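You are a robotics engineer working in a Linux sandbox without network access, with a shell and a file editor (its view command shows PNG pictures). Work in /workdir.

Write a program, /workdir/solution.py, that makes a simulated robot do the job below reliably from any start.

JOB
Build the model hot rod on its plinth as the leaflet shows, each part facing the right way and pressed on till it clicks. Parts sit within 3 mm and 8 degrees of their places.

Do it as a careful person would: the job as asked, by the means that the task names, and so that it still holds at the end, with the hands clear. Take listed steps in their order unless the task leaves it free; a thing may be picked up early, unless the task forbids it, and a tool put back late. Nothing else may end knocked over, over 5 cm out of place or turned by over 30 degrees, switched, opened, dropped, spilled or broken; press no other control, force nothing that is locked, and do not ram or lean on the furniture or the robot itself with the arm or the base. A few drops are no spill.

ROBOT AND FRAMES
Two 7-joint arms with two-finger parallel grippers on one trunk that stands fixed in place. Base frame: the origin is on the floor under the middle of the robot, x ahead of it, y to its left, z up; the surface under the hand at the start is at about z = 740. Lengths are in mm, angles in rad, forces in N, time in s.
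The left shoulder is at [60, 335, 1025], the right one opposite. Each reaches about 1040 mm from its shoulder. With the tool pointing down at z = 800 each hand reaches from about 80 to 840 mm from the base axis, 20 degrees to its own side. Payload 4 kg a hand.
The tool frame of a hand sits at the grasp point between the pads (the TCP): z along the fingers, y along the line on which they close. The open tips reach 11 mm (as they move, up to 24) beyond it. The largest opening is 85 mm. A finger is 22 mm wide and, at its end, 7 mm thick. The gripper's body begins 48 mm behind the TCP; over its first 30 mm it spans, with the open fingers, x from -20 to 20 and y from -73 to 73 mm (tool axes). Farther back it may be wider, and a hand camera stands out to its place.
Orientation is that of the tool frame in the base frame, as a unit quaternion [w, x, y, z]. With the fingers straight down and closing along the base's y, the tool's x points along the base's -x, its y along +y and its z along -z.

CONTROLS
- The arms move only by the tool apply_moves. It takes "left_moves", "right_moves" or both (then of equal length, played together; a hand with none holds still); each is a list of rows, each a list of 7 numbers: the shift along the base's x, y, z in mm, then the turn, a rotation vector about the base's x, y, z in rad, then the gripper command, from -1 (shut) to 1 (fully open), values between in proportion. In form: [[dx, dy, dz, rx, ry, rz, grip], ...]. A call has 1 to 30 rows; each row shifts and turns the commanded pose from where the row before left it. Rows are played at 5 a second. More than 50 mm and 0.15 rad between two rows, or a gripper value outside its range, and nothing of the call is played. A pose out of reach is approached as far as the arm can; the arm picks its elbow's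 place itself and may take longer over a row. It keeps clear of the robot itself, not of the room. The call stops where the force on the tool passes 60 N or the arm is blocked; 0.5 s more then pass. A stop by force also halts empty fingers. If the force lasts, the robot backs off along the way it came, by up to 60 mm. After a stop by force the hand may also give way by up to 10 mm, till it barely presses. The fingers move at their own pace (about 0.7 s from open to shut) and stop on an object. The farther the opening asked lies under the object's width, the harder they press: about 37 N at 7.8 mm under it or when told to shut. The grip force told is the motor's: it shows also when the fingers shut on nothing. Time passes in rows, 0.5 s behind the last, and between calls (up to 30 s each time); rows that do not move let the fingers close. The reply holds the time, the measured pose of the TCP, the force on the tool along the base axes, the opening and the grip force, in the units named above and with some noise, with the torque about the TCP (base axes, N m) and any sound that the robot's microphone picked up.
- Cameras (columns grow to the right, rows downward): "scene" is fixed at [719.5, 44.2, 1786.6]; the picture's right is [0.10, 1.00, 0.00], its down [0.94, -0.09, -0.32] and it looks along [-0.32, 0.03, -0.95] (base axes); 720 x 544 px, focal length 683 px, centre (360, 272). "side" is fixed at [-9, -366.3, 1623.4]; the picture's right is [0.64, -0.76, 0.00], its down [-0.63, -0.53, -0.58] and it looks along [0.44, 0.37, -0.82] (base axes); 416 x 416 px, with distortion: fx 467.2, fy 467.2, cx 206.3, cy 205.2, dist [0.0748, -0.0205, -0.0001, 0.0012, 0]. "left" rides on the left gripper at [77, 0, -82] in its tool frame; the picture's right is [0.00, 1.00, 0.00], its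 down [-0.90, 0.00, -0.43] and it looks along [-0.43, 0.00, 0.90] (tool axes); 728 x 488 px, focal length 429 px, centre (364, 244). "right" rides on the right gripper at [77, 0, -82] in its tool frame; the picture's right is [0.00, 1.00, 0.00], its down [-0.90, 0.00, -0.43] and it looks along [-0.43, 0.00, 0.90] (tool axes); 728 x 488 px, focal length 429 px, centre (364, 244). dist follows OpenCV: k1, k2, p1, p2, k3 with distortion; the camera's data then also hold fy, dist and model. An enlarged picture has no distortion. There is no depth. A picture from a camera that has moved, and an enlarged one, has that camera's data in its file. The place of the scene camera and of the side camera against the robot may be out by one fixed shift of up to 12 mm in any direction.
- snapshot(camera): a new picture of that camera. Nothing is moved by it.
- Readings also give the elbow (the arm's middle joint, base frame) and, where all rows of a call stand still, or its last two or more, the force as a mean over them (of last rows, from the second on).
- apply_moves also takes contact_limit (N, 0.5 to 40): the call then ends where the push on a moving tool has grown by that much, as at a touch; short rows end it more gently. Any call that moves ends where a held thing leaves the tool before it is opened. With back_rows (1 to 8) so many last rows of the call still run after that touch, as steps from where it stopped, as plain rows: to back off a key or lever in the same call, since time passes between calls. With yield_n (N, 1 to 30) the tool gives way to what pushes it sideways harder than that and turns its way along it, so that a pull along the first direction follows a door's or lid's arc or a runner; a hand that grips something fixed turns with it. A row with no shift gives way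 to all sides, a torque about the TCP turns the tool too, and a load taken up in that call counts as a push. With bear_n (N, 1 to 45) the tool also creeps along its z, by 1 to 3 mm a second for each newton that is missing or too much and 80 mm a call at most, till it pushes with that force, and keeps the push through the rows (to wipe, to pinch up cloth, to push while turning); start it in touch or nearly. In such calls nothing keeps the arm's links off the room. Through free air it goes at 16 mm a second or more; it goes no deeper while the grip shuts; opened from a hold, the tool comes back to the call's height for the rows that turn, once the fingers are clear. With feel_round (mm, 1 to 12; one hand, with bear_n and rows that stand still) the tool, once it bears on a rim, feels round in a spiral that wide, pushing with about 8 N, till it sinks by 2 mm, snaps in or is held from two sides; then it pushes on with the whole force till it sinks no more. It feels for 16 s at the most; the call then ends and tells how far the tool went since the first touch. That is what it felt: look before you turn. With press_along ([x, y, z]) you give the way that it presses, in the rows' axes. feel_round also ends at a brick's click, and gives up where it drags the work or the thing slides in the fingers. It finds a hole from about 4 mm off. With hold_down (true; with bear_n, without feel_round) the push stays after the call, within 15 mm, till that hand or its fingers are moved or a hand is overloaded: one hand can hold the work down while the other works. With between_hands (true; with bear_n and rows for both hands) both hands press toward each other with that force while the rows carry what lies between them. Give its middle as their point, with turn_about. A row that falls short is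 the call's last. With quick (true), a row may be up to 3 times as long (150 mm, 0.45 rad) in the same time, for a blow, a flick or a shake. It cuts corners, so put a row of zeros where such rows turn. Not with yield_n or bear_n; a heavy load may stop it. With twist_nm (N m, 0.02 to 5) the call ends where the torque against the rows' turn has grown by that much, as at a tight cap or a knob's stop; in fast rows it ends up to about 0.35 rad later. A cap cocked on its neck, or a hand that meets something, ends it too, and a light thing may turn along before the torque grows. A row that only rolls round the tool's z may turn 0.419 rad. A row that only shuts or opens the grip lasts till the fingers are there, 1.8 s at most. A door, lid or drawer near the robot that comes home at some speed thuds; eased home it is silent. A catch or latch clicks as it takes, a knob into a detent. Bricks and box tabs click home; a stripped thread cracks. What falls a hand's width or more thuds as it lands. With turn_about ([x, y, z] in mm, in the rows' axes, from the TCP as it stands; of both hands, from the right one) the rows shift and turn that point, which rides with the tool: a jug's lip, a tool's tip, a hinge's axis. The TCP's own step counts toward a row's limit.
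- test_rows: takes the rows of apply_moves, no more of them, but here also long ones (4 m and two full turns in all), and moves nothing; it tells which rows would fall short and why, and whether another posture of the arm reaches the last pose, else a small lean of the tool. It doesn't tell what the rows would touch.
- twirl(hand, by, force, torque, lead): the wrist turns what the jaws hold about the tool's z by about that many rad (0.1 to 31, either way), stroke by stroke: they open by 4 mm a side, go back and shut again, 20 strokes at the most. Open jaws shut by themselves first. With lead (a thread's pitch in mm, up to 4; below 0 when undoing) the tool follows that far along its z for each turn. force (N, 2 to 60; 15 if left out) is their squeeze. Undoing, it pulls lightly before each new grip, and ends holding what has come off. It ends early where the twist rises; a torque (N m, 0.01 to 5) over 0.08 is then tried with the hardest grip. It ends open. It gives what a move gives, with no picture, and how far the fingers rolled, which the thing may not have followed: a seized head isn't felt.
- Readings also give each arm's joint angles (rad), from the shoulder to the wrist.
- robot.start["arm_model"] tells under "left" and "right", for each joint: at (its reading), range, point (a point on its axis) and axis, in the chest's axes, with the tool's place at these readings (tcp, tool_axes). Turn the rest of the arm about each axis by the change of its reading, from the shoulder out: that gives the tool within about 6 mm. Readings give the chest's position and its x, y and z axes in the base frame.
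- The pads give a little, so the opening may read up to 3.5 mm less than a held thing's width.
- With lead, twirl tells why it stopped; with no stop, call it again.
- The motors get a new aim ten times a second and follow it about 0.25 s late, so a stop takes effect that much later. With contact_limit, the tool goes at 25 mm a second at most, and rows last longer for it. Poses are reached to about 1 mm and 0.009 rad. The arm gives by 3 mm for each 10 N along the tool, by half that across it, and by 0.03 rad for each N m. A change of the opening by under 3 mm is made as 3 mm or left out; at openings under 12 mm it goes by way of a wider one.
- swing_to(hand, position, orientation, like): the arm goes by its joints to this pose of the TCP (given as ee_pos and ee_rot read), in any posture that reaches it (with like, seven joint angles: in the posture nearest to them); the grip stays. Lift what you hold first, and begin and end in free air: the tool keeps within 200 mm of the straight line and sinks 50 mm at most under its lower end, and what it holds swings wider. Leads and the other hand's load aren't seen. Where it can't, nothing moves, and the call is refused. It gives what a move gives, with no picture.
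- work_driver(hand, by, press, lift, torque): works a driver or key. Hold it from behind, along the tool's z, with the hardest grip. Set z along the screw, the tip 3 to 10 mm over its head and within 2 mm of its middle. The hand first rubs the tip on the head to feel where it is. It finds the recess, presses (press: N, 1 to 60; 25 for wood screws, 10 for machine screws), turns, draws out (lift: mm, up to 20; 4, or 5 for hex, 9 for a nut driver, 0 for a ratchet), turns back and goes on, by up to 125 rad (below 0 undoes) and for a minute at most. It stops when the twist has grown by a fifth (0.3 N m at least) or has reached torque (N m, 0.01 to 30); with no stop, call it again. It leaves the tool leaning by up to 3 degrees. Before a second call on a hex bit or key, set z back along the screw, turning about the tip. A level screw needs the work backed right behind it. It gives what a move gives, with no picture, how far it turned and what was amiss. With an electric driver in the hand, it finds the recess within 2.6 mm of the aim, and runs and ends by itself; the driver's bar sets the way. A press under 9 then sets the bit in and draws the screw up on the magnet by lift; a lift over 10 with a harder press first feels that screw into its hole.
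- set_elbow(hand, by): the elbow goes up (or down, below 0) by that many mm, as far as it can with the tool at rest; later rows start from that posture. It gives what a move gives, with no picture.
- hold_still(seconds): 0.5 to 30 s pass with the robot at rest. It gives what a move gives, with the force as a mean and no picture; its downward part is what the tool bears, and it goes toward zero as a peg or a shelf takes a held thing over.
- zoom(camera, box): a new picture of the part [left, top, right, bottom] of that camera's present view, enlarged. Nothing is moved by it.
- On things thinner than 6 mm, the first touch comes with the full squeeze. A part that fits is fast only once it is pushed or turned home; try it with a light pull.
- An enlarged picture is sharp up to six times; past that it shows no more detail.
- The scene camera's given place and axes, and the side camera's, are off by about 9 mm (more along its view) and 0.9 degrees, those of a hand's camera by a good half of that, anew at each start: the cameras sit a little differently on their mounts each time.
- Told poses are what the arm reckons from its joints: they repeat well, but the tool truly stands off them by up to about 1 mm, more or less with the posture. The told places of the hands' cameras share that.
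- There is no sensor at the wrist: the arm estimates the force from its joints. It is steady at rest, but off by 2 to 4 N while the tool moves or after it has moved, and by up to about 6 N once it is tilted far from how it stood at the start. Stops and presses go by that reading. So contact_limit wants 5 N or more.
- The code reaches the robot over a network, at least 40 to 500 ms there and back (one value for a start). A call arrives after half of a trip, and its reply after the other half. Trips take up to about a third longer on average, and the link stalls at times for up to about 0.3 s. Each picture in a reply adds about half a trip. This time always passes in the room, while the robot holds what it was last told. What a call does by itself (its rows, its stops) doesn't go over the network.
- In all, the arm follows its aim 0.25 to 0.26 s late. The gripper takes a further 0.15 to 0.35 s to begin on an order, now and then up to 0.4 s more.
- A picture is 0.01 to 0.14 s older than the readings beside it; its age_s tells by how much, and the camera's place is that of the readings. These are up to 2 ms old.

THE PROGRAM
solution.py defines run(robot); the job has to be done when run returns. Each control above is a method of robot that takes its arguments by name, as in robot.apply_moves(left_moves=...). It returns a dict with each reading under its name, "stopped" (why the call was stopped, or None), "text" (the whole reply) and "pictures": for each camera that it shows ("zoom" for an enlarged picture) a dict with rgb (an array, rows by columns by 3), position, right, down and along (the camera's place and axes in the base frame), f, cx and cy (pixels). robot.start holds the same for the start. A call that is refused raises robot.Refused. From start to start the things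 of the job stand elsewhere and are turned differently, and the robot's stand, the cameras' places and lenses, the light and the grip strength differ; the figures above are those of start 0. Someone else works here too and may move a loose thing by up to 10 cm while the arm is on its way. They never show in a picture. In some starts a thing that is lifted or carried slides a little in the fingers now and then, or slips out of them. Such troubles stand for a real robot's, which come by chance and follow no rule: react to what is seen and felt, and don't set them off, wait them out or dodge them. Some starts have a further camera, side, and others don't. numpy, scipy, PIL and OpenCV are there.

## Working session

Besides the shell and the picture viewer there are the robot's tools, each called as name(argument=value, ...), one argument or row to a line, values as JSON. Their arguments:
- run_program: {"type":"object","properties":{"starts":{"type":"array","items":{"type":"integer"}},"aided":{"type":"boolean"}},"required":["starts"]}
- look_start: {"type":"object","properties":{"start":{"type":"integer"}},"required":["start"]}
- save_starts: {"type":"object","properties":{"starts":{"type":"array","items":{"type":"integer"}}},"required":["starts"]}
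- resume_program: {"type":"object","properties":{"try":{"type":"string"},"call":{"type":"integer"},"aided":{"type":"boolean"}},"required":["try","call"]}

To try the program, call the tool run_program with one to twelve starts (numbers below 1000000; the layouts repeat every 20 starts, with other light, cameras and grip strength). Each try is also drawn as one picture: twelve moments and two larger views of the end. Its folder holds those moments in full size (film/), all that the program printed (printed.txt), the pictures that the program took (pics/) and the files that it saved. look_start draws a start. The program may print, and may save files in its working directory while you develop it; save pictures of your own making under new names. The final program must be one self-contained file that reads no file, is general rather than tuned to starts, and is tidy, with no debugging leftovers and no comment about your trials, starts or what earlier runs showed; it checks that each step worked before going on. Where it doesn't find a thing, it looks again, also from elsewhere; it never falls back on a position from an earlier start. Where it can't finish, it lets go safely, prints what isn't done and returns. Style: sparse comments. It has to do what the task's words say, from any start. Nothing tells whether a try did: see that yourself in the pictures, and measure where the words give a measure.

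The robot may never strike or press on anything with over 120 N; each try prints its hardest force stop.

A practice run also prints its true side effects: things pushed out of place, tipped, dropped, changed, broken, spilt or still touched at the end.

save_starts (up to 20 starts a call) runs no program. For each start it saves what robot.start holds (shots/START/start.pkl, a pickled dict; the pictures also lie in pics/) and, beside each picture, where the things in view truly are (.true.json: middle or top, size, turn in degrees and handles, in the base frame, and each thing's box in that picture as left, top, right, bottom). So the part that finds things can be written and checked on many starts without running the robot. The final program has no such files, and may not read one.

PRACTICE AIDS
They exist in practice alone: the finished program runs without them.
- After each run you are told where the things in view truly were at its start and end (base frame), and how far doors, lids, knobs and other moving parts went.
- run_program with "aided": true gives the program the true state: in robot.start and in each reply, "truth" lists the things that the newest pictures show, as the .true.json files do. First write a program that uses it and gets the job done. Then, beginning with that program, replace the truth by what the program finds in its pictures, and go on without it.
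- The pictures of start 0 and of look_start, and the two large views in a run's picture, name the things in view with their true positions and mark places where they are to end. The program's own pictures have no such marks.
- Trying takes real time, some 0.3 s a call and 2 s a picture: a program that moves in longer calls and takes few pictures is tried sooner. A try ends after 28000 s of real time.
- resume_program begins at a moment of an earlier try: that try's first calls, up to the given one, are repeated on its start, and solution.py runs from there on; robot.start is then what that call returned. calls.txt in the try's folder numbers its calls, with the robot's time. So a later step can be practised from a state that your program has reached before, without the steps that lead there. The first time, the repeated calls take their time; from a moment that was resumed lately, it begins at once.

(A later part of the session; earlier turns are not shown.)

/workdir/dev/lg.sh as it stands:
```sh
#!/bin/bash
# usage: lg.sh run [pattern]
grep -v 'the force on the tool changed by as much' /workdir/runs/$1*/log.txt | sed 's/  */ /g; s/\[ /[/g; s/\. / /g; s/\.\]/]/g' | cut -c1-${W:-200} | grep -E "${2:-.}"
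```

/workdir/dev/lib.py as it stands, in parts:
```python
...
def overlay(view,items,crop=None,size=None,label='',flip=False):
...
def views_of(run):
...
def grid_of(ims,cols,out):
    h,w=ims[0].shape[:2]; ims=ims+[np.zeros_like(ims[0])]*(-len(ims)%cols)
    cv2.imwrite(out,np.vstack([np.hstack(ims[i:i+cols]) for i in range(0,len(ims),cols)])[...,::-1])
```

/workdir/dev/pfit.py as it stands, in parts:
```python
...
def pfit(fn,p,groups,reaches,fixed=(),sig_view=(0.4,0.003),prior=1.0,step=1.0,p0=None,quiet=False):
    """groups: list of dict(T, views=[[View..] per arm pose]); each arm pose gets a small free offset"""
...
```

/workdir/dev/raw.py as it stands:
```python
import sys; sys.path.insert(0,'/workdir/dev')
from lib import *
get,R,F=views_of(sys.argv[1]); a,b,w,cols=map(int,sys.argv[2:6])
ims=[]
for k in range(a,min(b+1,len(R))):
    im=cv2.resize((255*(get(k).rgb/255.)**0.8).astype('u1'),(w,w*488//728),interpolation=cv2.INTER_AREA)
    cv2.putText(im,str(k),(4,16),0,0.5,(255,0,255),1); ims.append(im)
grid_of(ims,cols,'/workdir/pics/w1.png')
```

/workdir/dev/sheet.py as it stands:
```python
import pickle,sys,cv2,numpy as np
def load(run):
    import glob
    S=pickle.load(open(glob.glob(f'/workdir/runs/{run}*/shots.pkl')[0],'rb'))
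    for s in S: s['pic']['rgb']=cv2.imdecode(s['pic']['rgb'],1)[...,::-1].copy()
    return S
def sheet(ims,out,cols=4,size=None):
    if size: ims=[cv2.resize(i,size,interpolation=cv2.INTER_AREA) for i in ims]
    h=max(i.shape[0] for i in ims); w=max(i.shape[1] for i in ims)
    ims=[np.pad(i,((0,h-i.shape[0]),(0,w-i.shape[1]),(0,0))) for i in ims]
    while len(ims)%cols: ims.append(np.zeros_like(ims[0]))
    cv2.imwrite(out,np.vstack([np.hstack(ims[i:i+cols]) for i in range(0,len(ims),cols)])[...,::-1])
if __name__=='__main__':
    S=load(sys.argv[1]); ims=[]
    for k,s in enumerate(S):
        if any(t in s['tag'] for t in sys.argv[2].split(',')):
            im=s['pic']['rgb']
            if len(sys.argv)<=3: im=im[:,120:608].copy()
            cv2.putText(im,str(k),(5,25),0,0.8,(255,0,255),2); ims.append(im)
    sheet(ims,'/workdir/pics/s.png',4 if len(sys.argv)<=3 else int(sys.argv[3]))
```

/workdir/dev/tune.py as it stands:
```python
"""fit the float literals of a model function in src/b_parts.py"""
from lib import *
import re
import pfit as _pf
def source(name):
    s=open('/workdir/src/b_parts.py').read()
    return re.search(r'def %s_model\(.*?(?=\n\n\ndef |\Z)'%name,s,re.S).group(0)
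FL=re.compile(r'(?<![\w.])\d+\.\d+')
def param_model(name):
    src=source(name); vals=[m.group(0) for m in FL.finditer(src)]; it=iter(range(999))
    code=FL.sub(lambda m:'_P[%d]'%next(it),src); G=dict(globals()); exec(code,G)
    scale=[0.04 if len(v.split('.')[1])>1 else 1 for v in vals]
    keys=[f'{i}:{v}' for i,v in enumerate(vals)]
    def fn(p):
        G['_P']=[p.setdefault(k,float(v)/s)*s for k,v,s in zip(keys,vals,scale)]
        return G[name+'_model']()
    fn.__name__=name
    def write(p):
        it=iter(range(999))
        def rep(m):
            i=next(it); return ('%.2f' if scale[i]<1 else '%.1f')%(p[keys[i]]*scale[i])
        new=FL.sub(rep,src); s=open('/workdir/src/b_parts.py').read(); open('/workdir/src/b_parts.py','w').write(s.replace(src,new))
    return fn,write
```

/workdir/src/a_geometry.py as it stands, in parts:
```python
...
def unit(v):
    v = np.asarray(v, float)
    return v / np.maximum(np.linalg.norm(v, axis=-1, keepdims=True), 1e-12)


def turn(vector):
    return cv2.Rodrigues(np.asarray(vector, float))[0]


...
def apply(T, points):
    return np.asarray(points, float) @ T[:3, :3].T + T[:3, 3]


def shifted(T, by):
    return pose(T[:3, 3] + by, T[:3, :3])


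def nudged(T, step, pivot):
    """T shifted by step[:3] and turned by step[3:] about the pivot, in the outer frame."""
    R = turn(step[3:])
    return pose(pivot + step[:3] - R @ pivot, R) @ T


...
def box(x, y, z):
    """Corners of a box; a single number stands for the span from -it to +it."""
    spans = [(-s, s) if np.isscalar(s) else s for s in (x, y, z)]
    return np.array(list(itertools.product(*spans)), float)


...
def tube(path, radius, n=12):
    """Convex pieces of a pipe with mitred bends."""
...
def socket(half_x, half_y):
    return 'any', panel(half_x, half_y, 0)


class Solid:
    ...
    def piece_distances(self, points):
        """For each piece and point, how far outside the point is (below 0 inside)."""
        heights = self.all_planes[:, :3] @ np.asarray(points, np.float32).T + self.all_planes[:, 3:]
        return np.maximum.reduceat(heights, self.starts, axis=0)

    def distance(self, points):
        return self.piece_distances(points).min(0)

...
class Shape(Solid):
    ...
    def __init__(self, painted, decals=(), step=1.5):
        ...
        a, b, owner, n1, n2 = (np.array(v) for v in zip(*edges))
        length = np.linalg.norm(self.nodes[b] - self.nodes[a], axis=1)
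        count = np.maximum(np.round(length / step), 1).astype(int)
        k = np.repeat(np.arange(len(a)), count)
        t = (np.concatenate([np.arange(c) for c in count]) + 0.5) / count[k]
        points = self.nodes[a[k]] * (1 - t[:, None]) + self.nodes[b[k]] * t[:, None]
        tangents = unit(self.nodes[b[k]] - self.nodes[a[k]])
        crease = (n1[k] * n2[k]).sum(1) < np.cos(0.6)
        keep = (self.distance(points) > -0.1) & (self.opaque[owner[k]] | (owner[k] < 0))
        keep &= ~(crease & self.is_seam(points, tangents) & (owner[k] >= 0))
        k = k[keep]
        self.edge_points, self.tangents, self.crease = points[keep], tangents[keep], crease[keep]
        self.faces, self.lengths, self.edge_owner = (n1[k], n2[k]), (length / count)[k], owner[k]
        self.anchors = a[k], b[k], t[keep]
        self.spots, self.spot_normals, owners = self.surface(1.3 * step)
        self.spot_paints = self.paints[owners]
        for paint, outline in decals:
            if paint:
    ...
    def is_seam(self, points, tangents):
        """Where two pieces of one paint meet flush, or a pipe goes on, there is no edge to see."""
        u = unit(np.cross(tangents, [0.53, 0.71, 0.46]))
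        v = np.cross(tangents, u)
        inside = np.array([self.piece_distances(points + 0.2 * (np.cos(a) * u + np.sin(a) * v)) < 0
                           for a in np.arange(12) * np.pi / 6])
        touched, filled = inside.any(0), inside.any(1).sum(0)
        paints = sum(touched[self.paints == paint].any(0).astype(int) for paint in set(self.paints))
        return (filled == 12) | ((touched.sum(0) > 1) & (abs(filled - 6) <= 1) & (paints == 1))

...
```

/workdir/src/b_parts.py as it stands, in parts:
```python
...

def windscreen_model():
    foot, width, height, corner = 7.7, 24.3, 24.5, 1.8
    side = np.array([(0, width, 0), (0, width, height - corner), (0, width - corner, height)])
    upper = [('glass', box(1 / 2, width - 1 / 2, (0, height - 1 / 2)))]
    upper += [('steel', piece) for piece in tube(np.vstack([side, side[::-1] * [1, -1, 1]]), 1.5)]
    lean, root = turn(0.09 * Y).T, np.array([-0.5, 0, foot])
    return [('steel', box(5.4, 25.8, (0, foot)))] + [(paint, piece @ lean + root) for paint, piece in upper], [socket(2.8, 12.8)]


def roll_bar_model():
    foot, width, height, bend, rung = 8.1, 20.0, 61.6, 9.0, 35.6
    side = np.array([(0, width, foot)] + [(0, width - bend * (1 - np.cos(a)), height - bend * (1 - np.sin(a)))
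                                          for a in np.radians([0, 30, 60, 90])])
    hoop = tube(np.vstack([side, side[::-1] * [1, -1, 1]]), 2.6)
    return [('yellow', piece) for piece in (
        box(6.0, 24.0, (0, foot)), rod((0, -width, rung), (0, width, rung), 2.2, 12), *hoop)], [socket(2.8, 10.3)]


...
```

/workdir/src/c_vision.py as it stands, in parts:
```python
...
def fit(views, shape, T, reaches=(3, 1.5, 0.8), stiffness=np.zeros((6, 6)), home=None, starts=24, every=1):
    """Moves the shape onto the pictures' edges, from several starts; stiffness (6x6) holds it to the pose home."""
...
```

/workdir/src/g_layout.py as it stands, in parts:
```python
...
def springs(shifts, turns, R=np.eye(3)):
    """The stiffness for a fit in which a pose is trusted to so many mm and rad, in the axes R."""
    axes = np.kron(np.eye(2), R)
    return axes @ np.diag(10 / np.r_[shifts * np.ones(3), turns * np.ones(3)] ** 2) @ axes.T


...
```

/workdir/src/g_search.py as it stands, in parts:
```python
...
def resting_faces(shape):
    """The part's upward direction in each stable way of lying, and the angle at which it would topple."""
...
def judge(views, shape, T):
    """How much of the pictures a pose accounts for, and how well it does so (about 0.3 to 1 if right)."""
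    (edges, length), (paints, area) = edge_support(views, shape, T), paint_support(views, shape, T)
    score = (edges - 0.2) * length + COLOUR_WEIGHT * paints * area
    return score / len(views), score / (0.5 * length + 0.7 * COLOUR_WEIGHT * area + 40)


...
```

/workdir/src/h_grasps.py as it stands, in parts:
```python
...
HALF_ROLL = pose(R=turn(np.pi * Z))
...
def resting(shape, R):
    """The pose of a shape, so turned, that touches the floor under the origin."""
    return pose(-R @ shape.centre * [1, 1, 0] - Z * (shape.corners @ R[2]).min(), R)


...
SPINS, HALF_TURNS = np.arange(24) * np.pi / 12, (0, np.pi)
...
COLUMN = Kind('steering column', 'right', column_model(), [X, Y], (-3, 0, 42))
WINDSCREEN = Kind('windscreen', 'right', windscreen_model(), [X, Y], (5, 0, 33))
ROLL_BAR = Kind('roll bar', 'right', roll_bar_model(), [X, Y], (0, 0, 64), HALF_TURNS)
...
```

```bash
cd /workdir && W=170 dev/lg.sh 022 | cut -d' ' -f4-; python3 dev/raw.py 022 4 15 480 4
```

```text
v4 found windscreen [483.7 -387.1 748.5][75 -82 59]
v5 view 0.70 3.04 220
v6 view 0.70 6.19 220
v7 view 0.90 4.61 280
v8 view 0.90 1.47 280
v9 view 0.10 0 220
v9 plan windscreen right 21.52 up [0.97 0 -0.24] tilt 66.15 w 51.58 room 12.00 [0 0 1]
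v11 examine windscreen 0.87 (3.20 0.14) (222 218 215 211 208 203)
v11 plan windscreen right 31.99 up [0.94 0.07 -0.35] tilt 4.59 w 51.60 room 12.00 [0.97 0 -0.22]
v13 examine windscreen 0.69 (2.94 0.08) (218 214 182 167 147 132)
v13 plan windscreen right 21.89 up [0.95 0.02 -0.3 ] tilt 62.60 w 51.58 room 12.00 [0 0 1]
v15 examine windscreen 0.85 (0.81 0.26) (230 224 219 218 200 197)
v15 plan windscreen right 25.34 up [0.84 -0.04 -0.54] tilt 62.42 w 51.53 room 12.00 [0.26 0 0.97]
v15 grip 0.00 51.53 27.50 [-3.2 -0.3 8.4]
```

View /workdir/pics/w1.png

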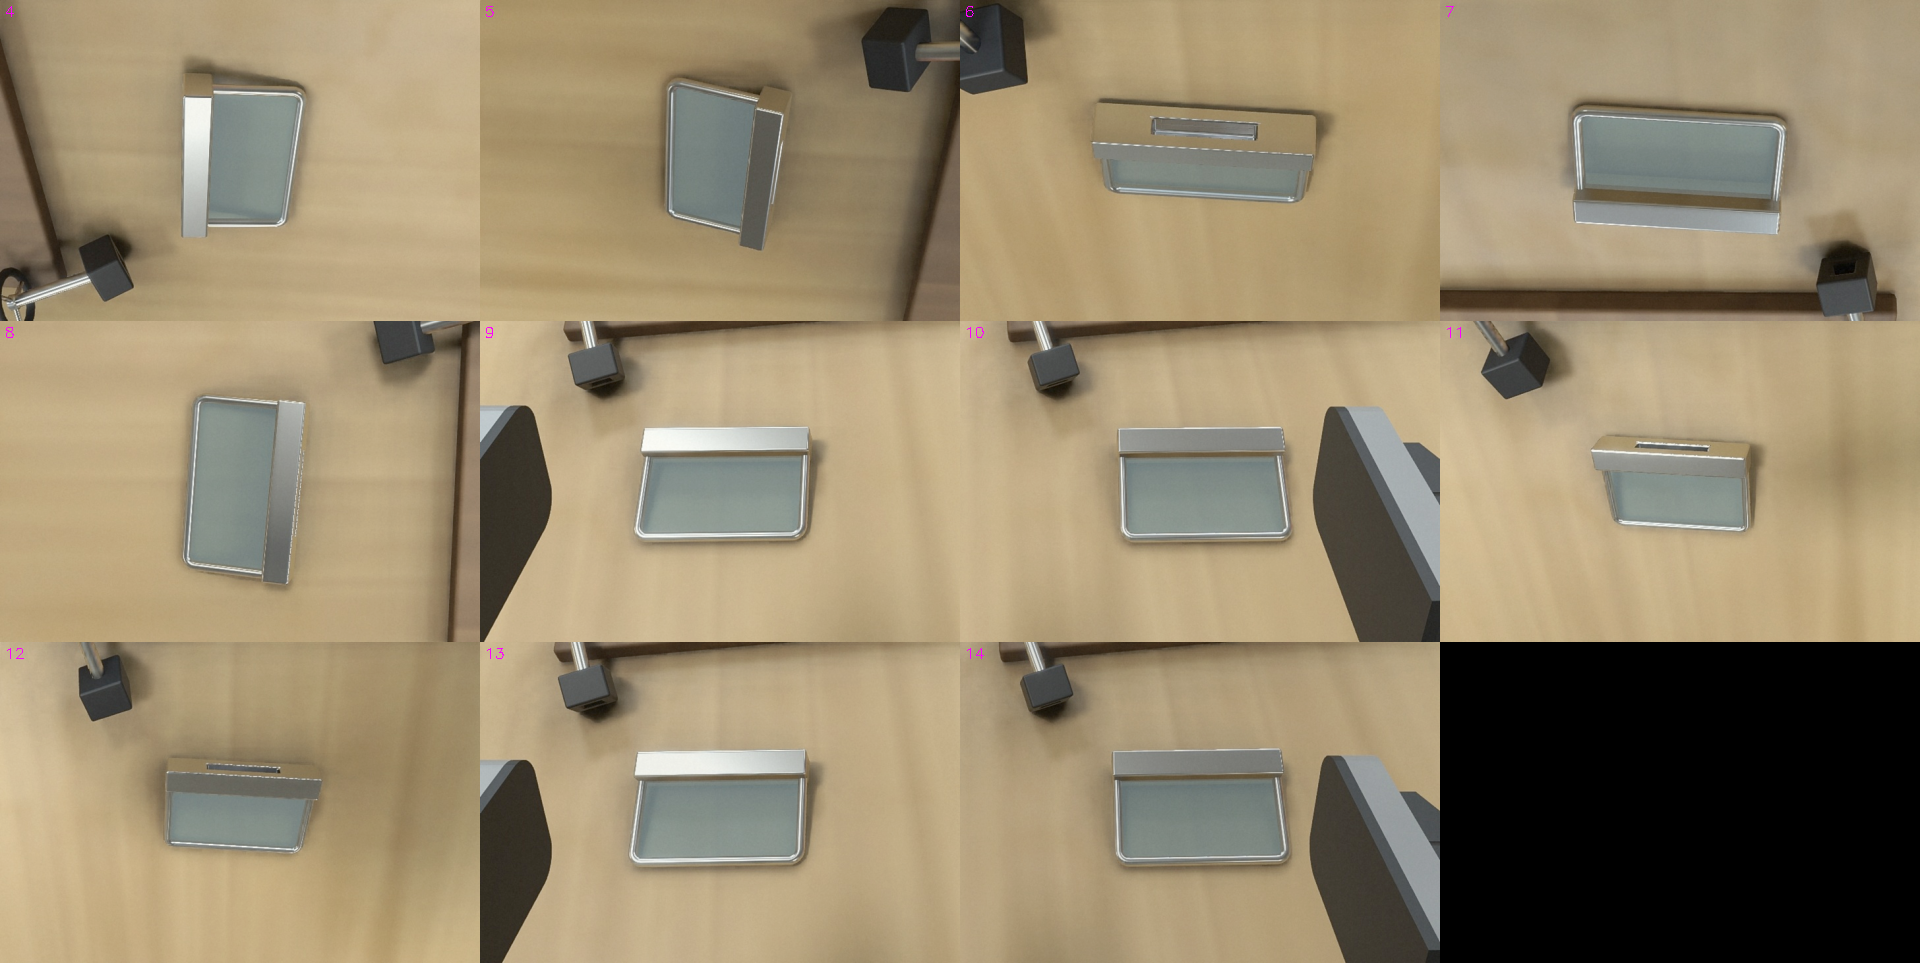

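```bash
cd /workdir && cat > /tmp/w5.py <<'E'
import sys; sys.path.insert(0,'/workdir/dev')
from lib import *
from tune import *; from pfit import pfit
fn,write=param_model('windscreen')
get,R,F=views_of('022'); g2,R2,F2=views_of('020')
T0=[T for tag,ks,name,T,line in F if name=='windscreen'][0]
V=[get(k) for k in range(4,15)]
sh=WINDSCREEN.shape
def snaps(T,floor):
    out=[]
    for T1 in (T,T@HALF_ROLL):
        up=max((u for u,a in resting_faces(sh)),key=lambda u:u@T1[2,:3]); w=T1[:3,:3]@up
        ax=np.cross(w,Z); Rm=turn(unit(ax)*np.arcsin(np.linalg.norm(ax)))@T1[:3,:3]
        out.append(shifted(resting(sh,Rm),np.r_[apply(T,sh.centre)[:2],floor]))
    return out
TT={k:T for tag,ks,name,T,line in F2 if name=='windscreen' for k in ks}
sets=[(V,T0,740),([g2(k) for k in (77,78)],TT[77],748),([g2(k) for k in range(81,87)],TT[85],740),([g2(89),g2(90)],TT[89],740),([g2(102),g2(103)],TT[102],748)]
groups=[]
for vs,T,fl in sets:
    c=[]
    for S in snaps(T,fl):
        T1=fit(vs,sh,S,(4,2,1,0.7),springs((50,50,0.5),(0.02,0.02,5))); c.append((judge(vs,sh,T1)[0],T1))
    print([ (round(a),T[2,:3].round(2)) for a,T in c]); groups.append(dict(T=max(c,key=lambda x:x[0])[1],views=[[v] for v in vs]))
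p={}
sh2=pfit(fn,p,groups,(1.5,1.2,1,0.8,0.8,0.6,0.6,0.6),sig_view=(0.3,0.001))
for g in groups: print(g['T'][2,:3],apply(g['T'],sh2.corners)[:,2].min())
print([(u.round(2),round(a,2)) for u,a in resting_faces(sh2)])
ims=[overlay(vs[0],[(sh2,nudged(g['T'],o,apply(g['T'],sh2.centre)))],1.15,480,str(vs[0].number)) for g in groups for vs,o in zip(g['views'],g['off'])]
grid_of([ims[i] for i in (0,1,2,3,4,7,11,19,20,21,15,12)],4,'/workdir/pics/w1.png')
if len(sys.argv)>1: write(p)
E
python3 /tmp/w5.py
```

```text
[(167, array([ 0.97, -0.  , -0.23])), (171, array([-1.  , -0.  , -0.09]))]
[(207, array([ 0.97,  0.  , -0.22])), (212, array([-1.  , -0.  , -0.09]))]
[(179, array([ 0.98, -0.  , -0.22])), (174, array([-1.  ,  0.  , -0.09]))]
[(175, array([-0., -0.,  1.])), (169, array([0., 0., 1.]))]
[(183, array([-0.,  0.,  1.])), (184, array([0., 0., 1.]))]
windscreen sup 0.60 0:7.7=7.44 1:24.3=24.28 2:24.5=24.87 3:1.8=1.83 4:1.5=1.26 5:0.09=1.82 6:0.5=0.11 7:5.4=5.39 8:25.8=25.60 9:2.8=2.54 10:12.8=12.31
[-0.99 -0.   -0.13] 740.7962578945071
[-1.   -0.02 -0.09] 748.6332224778022
[ 0.96  0.   -0.27] 740.163055270824
[-0.02  0.01  1.  ] 740.0049843907814
[0.   0.03 1.  ] 747.299588204828
[(array([ 0.97,  0.  , -0.23]), np.float64(0.36)), (array([-1. ,  0. , -0.1]), np.float64(0.24)), (array([0., 0., 1.]), np.float64(0.56)), (array([-0.,  1., -0.]), np.float64(0.19)), (array([-0., -1., -0.]), np.float64(0.19))]
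```

View /workdir/pics/w1.png

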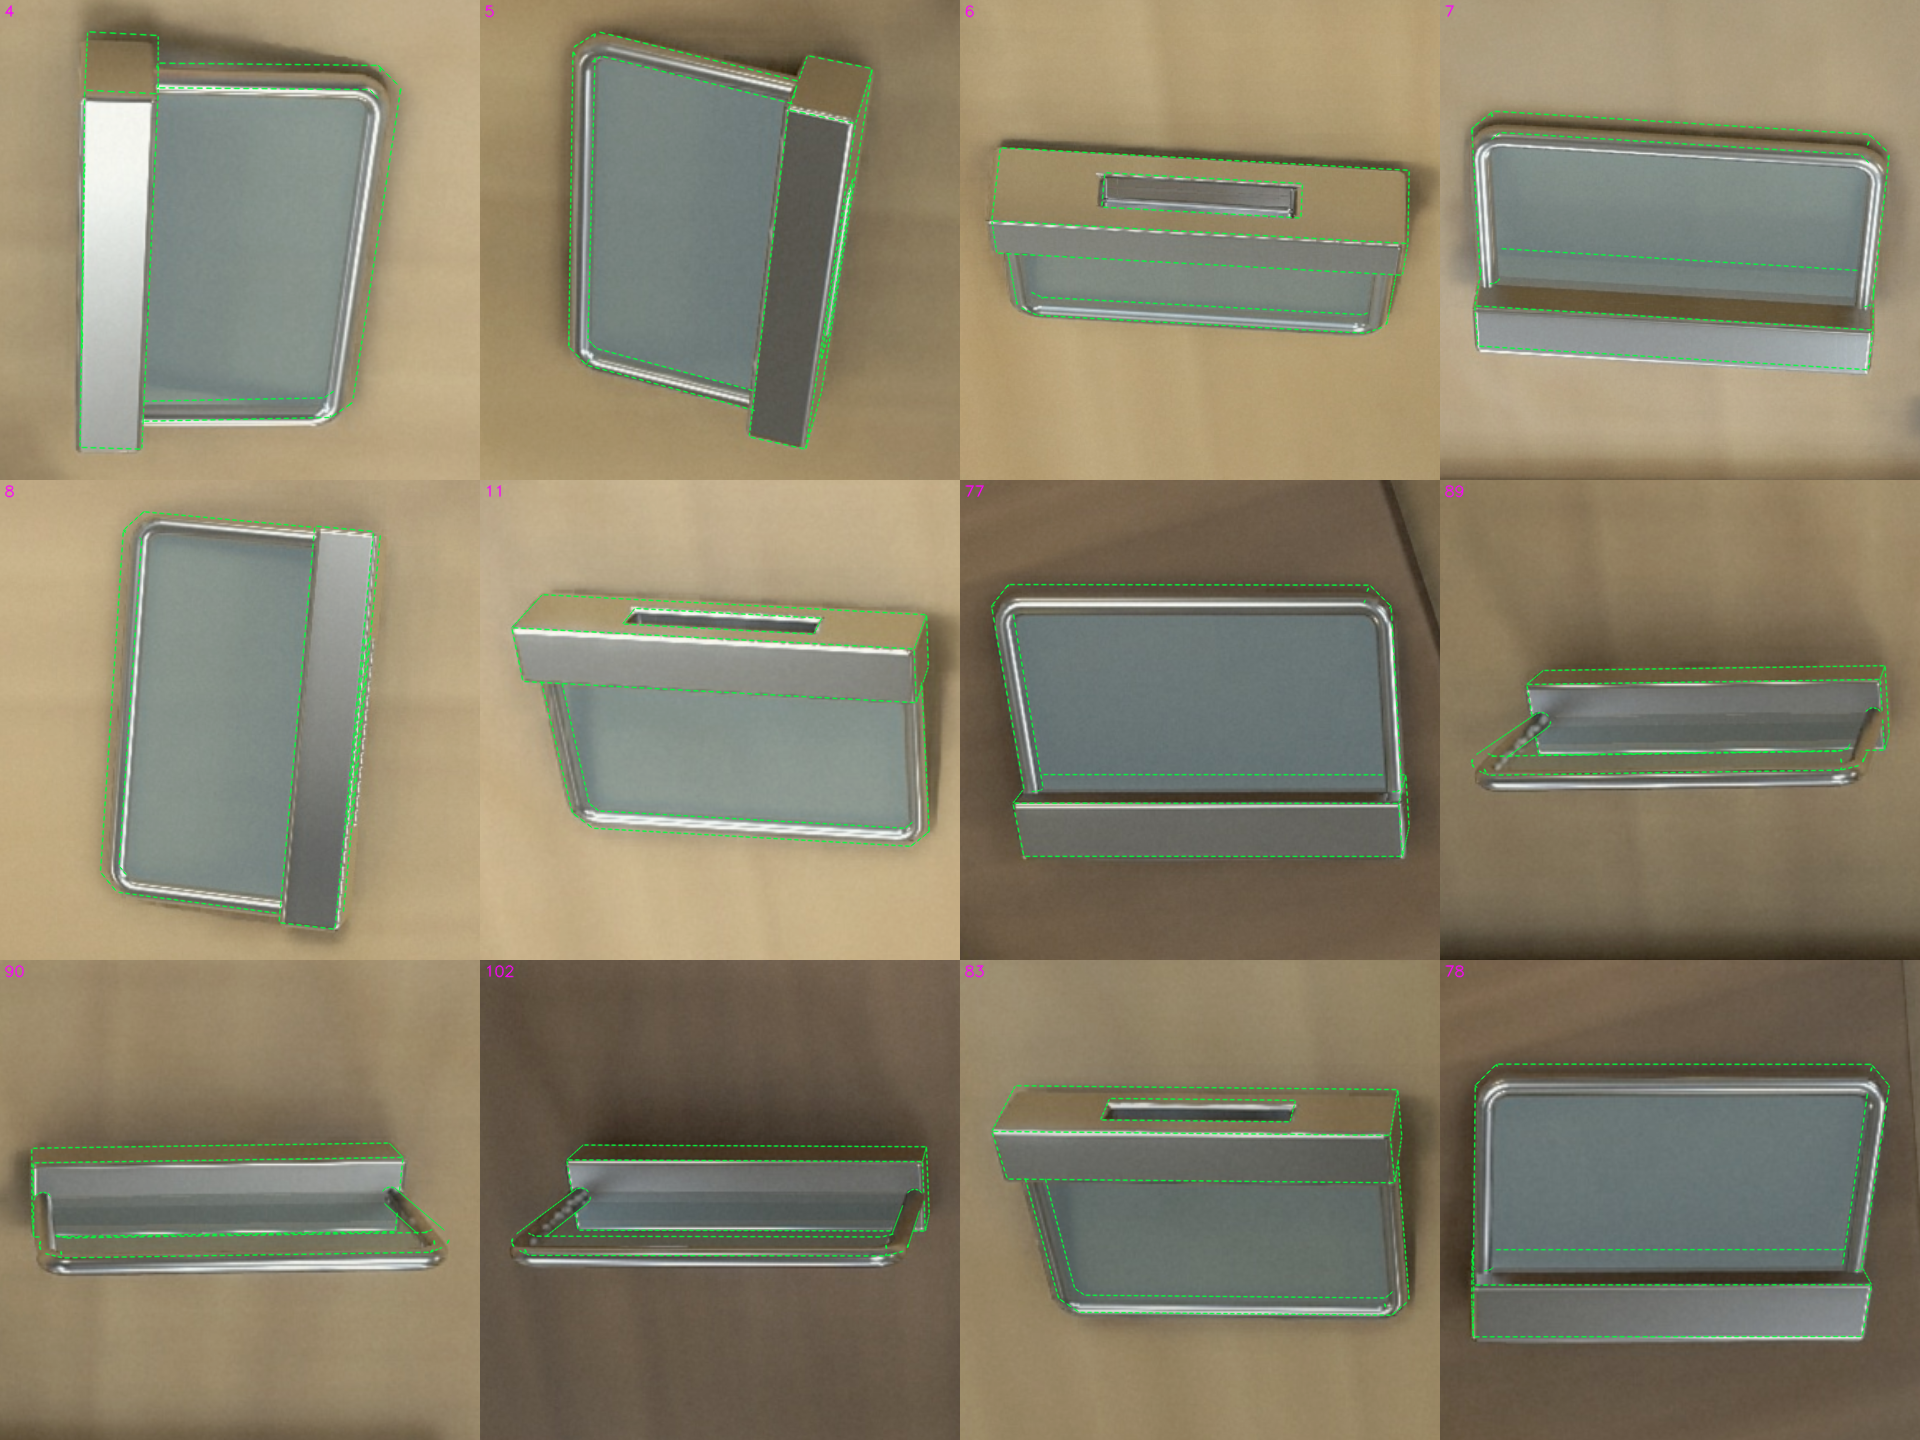

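```bash
cd /workdir && python3 - <<'E'
p='src/b_parts.py'; s=open(p).read()
a=s.index('def windscreen_model'); b=s.index('def roll_bar_model')
s=s[:a]+'''def windscreen_model():
    """What shows of the chrome frame is the glint along its middle."""
    foot, width, height, corner = 7.5, 24.3, 23.4, 1.5
    side = np.array([(0, width, 0), (0, width, height - corner), (0, width - corner, height)])
    path = np.vstack([side, side[::-1] * [1, -1, 1]])
    upper = [('glass', box(1 / 2, width - 1, (0, height - 1)))] + [('glass', piece) for piece in tube(path, 3 / 2)]
    upper += [('steel', piece) for piece in tube(path, 0.5, 8)]
    lean, root = turn(0.07 * Y).T, np.array([-0.3, 0, foot])
    return [('steel', box(5.4, 25.6, (0, foot)))] + [(paint, piece @ lean + root) for paint, piece in upper], [socket(2.6, 12.4)]


'''+s[b:]
open(p,'w').write(s)
p='src/a_geometry.py'; s=open(p).read()
s=s.replace("""        keep = (self.distance(points) > -0.1) & (self.opaque[owner[k]] | (owner[k] < 0))
""","""        keep = (self.piece_distances(points)[self.opaque].min(0) > -0.1) & (self.opaque[owner[k]] | (owner[k] < 0))
""")
s=s.replace("""        inside = np.array([self.piece_distances(points + 0.2 * (np.cos(a) * u + np.sin(a) * v)) < 0
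                           for a in np.arange(12) * np.pi / 6])
""","""        inside = np.array([self.piece_distances(points + 0.2 * (np.cos(a) * u + np.sin(a) * v)) < 0
                           for a in np.arange(12) * np.pi / 6]) & self.opaque[:, None]
""")
open(p,'w').write(s)
E
python3 /tmp/w5.py
```

```text
[(347, array([ 0.98, -0.  , -0.2 ])), (350, array([-0.99, -0.  , -0.1 ]))]
[(389, array([ 0.98,  0.  , -0.22])), (408, array([-0.99,  0.  , -0.11]))]
[(352, array([ 0.98, -0.  , -0.21])), (365, array([-0.99,  0.  , -0.11]))]
[(219, array([ 0.01, -0.  ,  1.  ])), (319, array([0., 0., 1.]))]
[(319, array([0., 0., 1.])), (260, array([-0.,  0.,  1.]))]
windscreen sup 0.66 0:7.5=7.37 1:24.3=24.25 2:23.4=23.93 3:1.5=1.45 4:0.5=0.35 5:0.07=0.79 6:0.3=0.36 7:5.4=5.34 8:25.6=25.58 9:2.6=2.36 10:12.4=12.19
[-0.99 -0.   -0.15] 741.3094945867815
[-1.    0.01 -0.07] 748.7240603467263
[-0.99  0.   -0.16] 741.0110252287299
[-0.03  0.01  1.  ] 740.344826133776
[-0.03  0.01  1.  ] 748.4540221052325
[(array([ 0.98, -0.  , -0.17]), np.float64(0.41)), (array([-0.99,  0.  , -0.14]), np.float64(0.38)), (array([0., 0., 1.]), np.float64(0.55)), (array([-0.03, -1.  ,  0.  ]), np.float64(0.04)), (array([-0.03,  1.  ,  0.  ]), np.float64(0.04))]
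```

View /workdir/pics/w1.png

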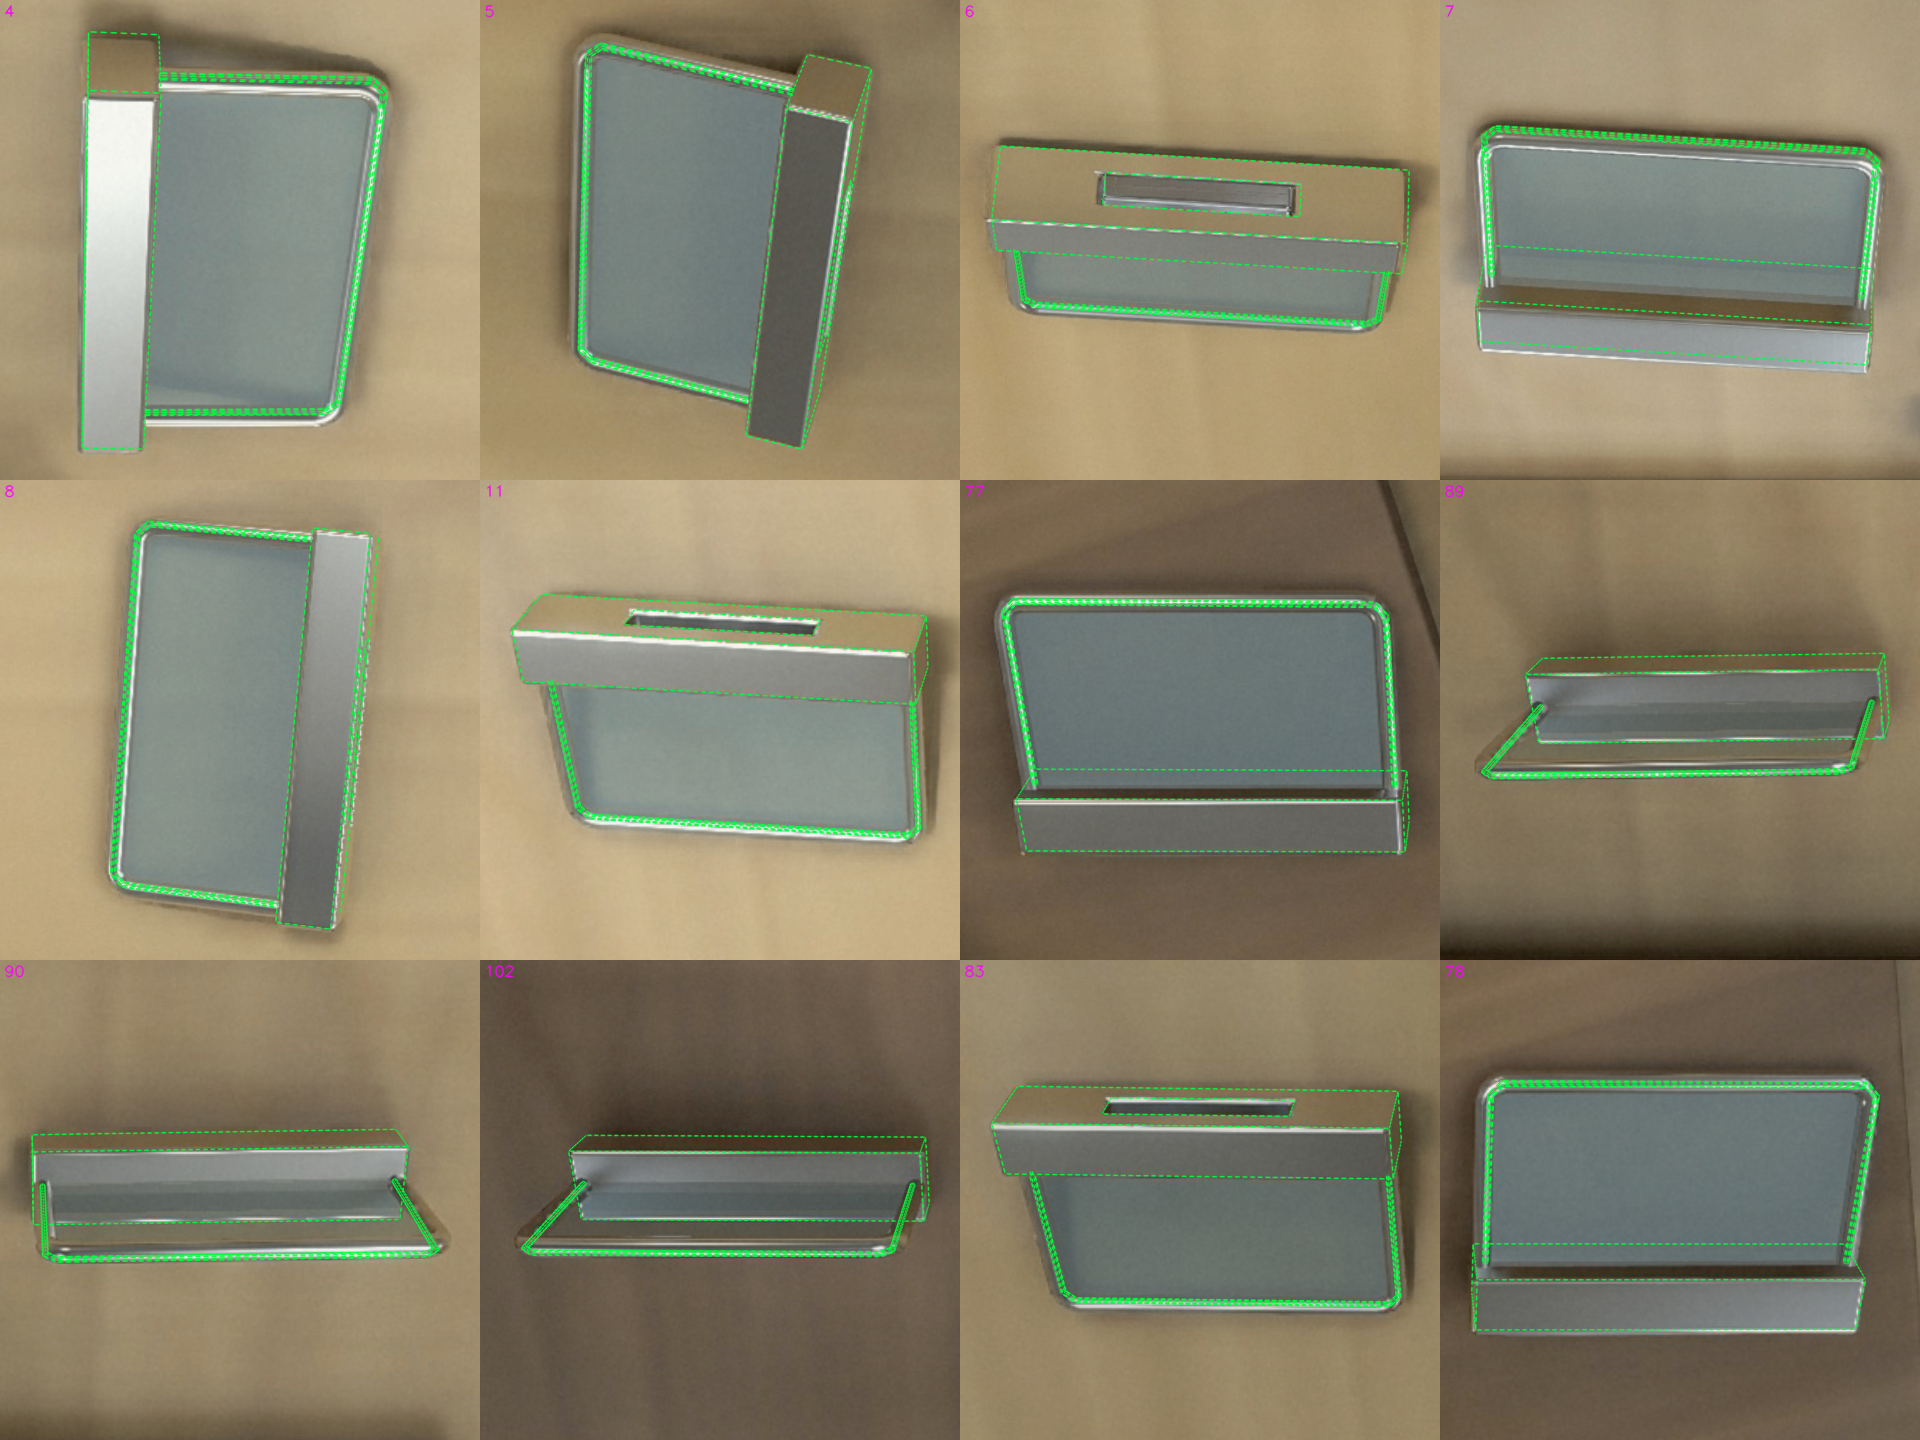

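```bash
cd /workdir && python3 - <<'E'
p='src/b_parts.py'; s=open(p).read()
a=s.index('def windscreen_model'); b=s.index('def roll_bar_model')
s=s[:a]+'''def windscreen_model():
    """What shows of the chrome frame is the glint along its middle."""
    foot, width, height, corner = 7.4, 24.3, 31.2, 1.5
    side = np.array([(0, width, foot), (0, width, height - corner), (0, width - corner, height)])
    path = np.vstack([side, side[::-1] * [1, -1, 1]])
    faint = [('glass', piece) for piece in [box(1 / 2, width - 1, (foot, height - 1)), *tube(path, 3 / 2)]]
    return [('steel', piece) for piece in [box(5.4, 25.7, (0, foot)), *tube(path, 0.4)]] + faint, [socket(2.5, 12.3)]


'''+s[b:]
open(p,'w').write(s)
p='src/h_grasps.py'; s=open(p).read()
s=s.replace("[X, Y], (5, 0, 33))","[X, Y], (0, 0, 33), HALF_TURNS)")
open(p,'w').write(s)
E
python3 /tmp/w5.py; cat src/g_layout.py | sed -n 1,75p
```

```text
[(238, array([ 0.99,  0.  , -0.16])), (237, array([-0.99, -0.  , -0.16]))]
[(271, array([ 0.99,  0.  , -0.16])), (268, array([-0.99, -0.  , -0.16]))]
[(235, array([ 0.99, -0.  , -0.16])), (234, array([-0.99,  0.  , -0.16]))]
[(208, array([-0., -0.,  1.])), (207, array([0., 0., 1.]))]
[(202, array([-0.,  0.,  1.])), (203, array([ 0., -0.,  1.]))]
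windscreen sup 0.66 0:7.4=7.42 1:24.3=24.20 2:31.2=31.30 3:1.5=1.33 4:5.4=5.33 5:25.7=25.61 6:0.4=0.31 7:2.5=2.36 8:12.3=12.15
[ 0.99  0.   -0.16] 741.5852244331857
[ 0.99  0.   -0.13] 749.3746516895816
[ 0.99 -0.   -0.17] 741.2329759010671
[ 0.01 -0.01  1.  ] 740.8307762443527
[0.01 0.   1.  ] 748.6881622430626
[(array([-0.99,  0.  , -0.16]), np.float64(0.39)), (array([ 0.99, -0.  , -0.16]), np.float64(0.39)), (array([0., 0., 1.]), np.float64(0.55)), (array([-0.02,  1.  , -0.  ]), np.float64(0.02)), (array([ 0.02, -1.  , -0.  ]), np.float64(0.02))]


# ---------------------------------------------------------------- finding the big things

def table_grid(middle, half, cell):
    spans = [m + np.arange(-h, h + cell, cell) for m, h in zip(middle, half)]
    return np.stack(np.meshgrid(*spans, indexing='ij'), -1)


def on_grid(view, image, grid, z):
    return sample(image, view.project(np.dstack([grid, np.full(grid.shape[:2], z)]))[0])


def level_edges(views, grid, z):
    """Edge directions (at the double angle) on which the pictures agree at this height."""
    total, count = 0, 0
    for view in views:
        image = on_grid(view, view.softened, grid, z).astype(np.float32)
        valid = cv2.erode(on_grid(view, view.free, grid, z), np.ones((5, 5))) > 0
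        gx, gy = (cv2.Scharr(image, -1, *d, scale=1 / 32) for d in ((0, 1), (1, 0)))
        field = np.dstack([(gx * gx - gy * gy).sum(2), 2 * (gx * gy).sum(2)])
        size = np.linalg.norm(field, axis=2) + 1e-6
        weight = saturate(0.4 * np.sqrt(size) / (image.mean(2) + 15)) * valid / size
        total, count = total + field * weight[..., None], count + valid
    return cv2.GaussianBlur(np.float32(total / (count[..., None] + 0.3)), (0, 0), 1.3)


def sweep(views, shape, middle, half, degrees, count, cell=3.0):
    """The likeliest upright poses of a big shape within a patch of the table, by its level edges."""
    k = shape.seen_edges(np.array([-900.0, 0, 3000]))
    k = k[abs(shape.tangents[k, 2]) < 0.1]
    heights = (shape.edge_points[k, 2] / 8).round() * 8
    reach = int(np.linalg.norm(shape.corners[:, :2], axis=1).max() / cell) + 2
    grid = table_grid(middle, np.add(half, reach * cell), cell)
    scores = 0
    for height in np.unique(heights):
        level = k[heights == height]
        if shape.lengths[level].sum() < 0.06 * shape.lengths[k].sum():
            continue
        field, found = level_edges(views, grid, TABLE + shape.edge_points[level, 2].mean()), []
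        for yaw in np.radians(degrees):
            R = turn(yaw * Z)
            cells = (shape.edge_points[level] @ R.T / cell).round().astype(int) + reach
            angle = 2 * np.arctan2(*(shape.tangents[level] @ R.T).T[1::-1])
            kernel = np.zeros((2 * reach + 1, 2 * reach + 1, 2), np.float32)
            weights = -np.c_[np.cos(angle), np.sin(angle)] * shape.lengths[level, None]
            np.add.at(kernel, (cells[:, 0], cells[:, 1]), weights)
            found.append(cv2.matchTemplate(field, kernel, cv2.TM_CCORR))
        scores = scores + np.array(found)
    poses = []
    for _ in range(count):
        a, i, j = np.unravel_index(scores.argmax(), scores.shape)
        poses.append(pose((*grid[i + reach, j + reach], TABLE), turn(np.radians(degrees[a]) * Z)))
        scores[max(a - 3, 0):a + 4, max(i - 8, 0):i + 9, max(j - 8, 0):j + 9] = -np.inf
    return poses


def springs(shifts, turns, R=np.eye(3)):
    """The stiffness for a fit in which a pose is trusted to so many mm and rad, in the axes R."""
    axes = np.kron(np.eye(2), R)
    return axes @ np.diag(10 / np.r_[shifts * np.ones(3), turns * np.ones(3)] ** 2) @ axes.T


ON_TABLE = springs((50, 50, 0.6), (0.002, 0.002, 1))


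def best_of(found):
    return max(found, key=lambda pair: pair[0])


def best_fit(views, shape, guesses):
    """The support and the pose of the guess that fits the pictures best."""
    fitted = [fit(views, shape, T, (8, 3, 1.5), ON_TABLE, starts=8) for T in guesses]
    return best_of((firm(*edge_support(views, shape, T)), T) for T in fitted)
```

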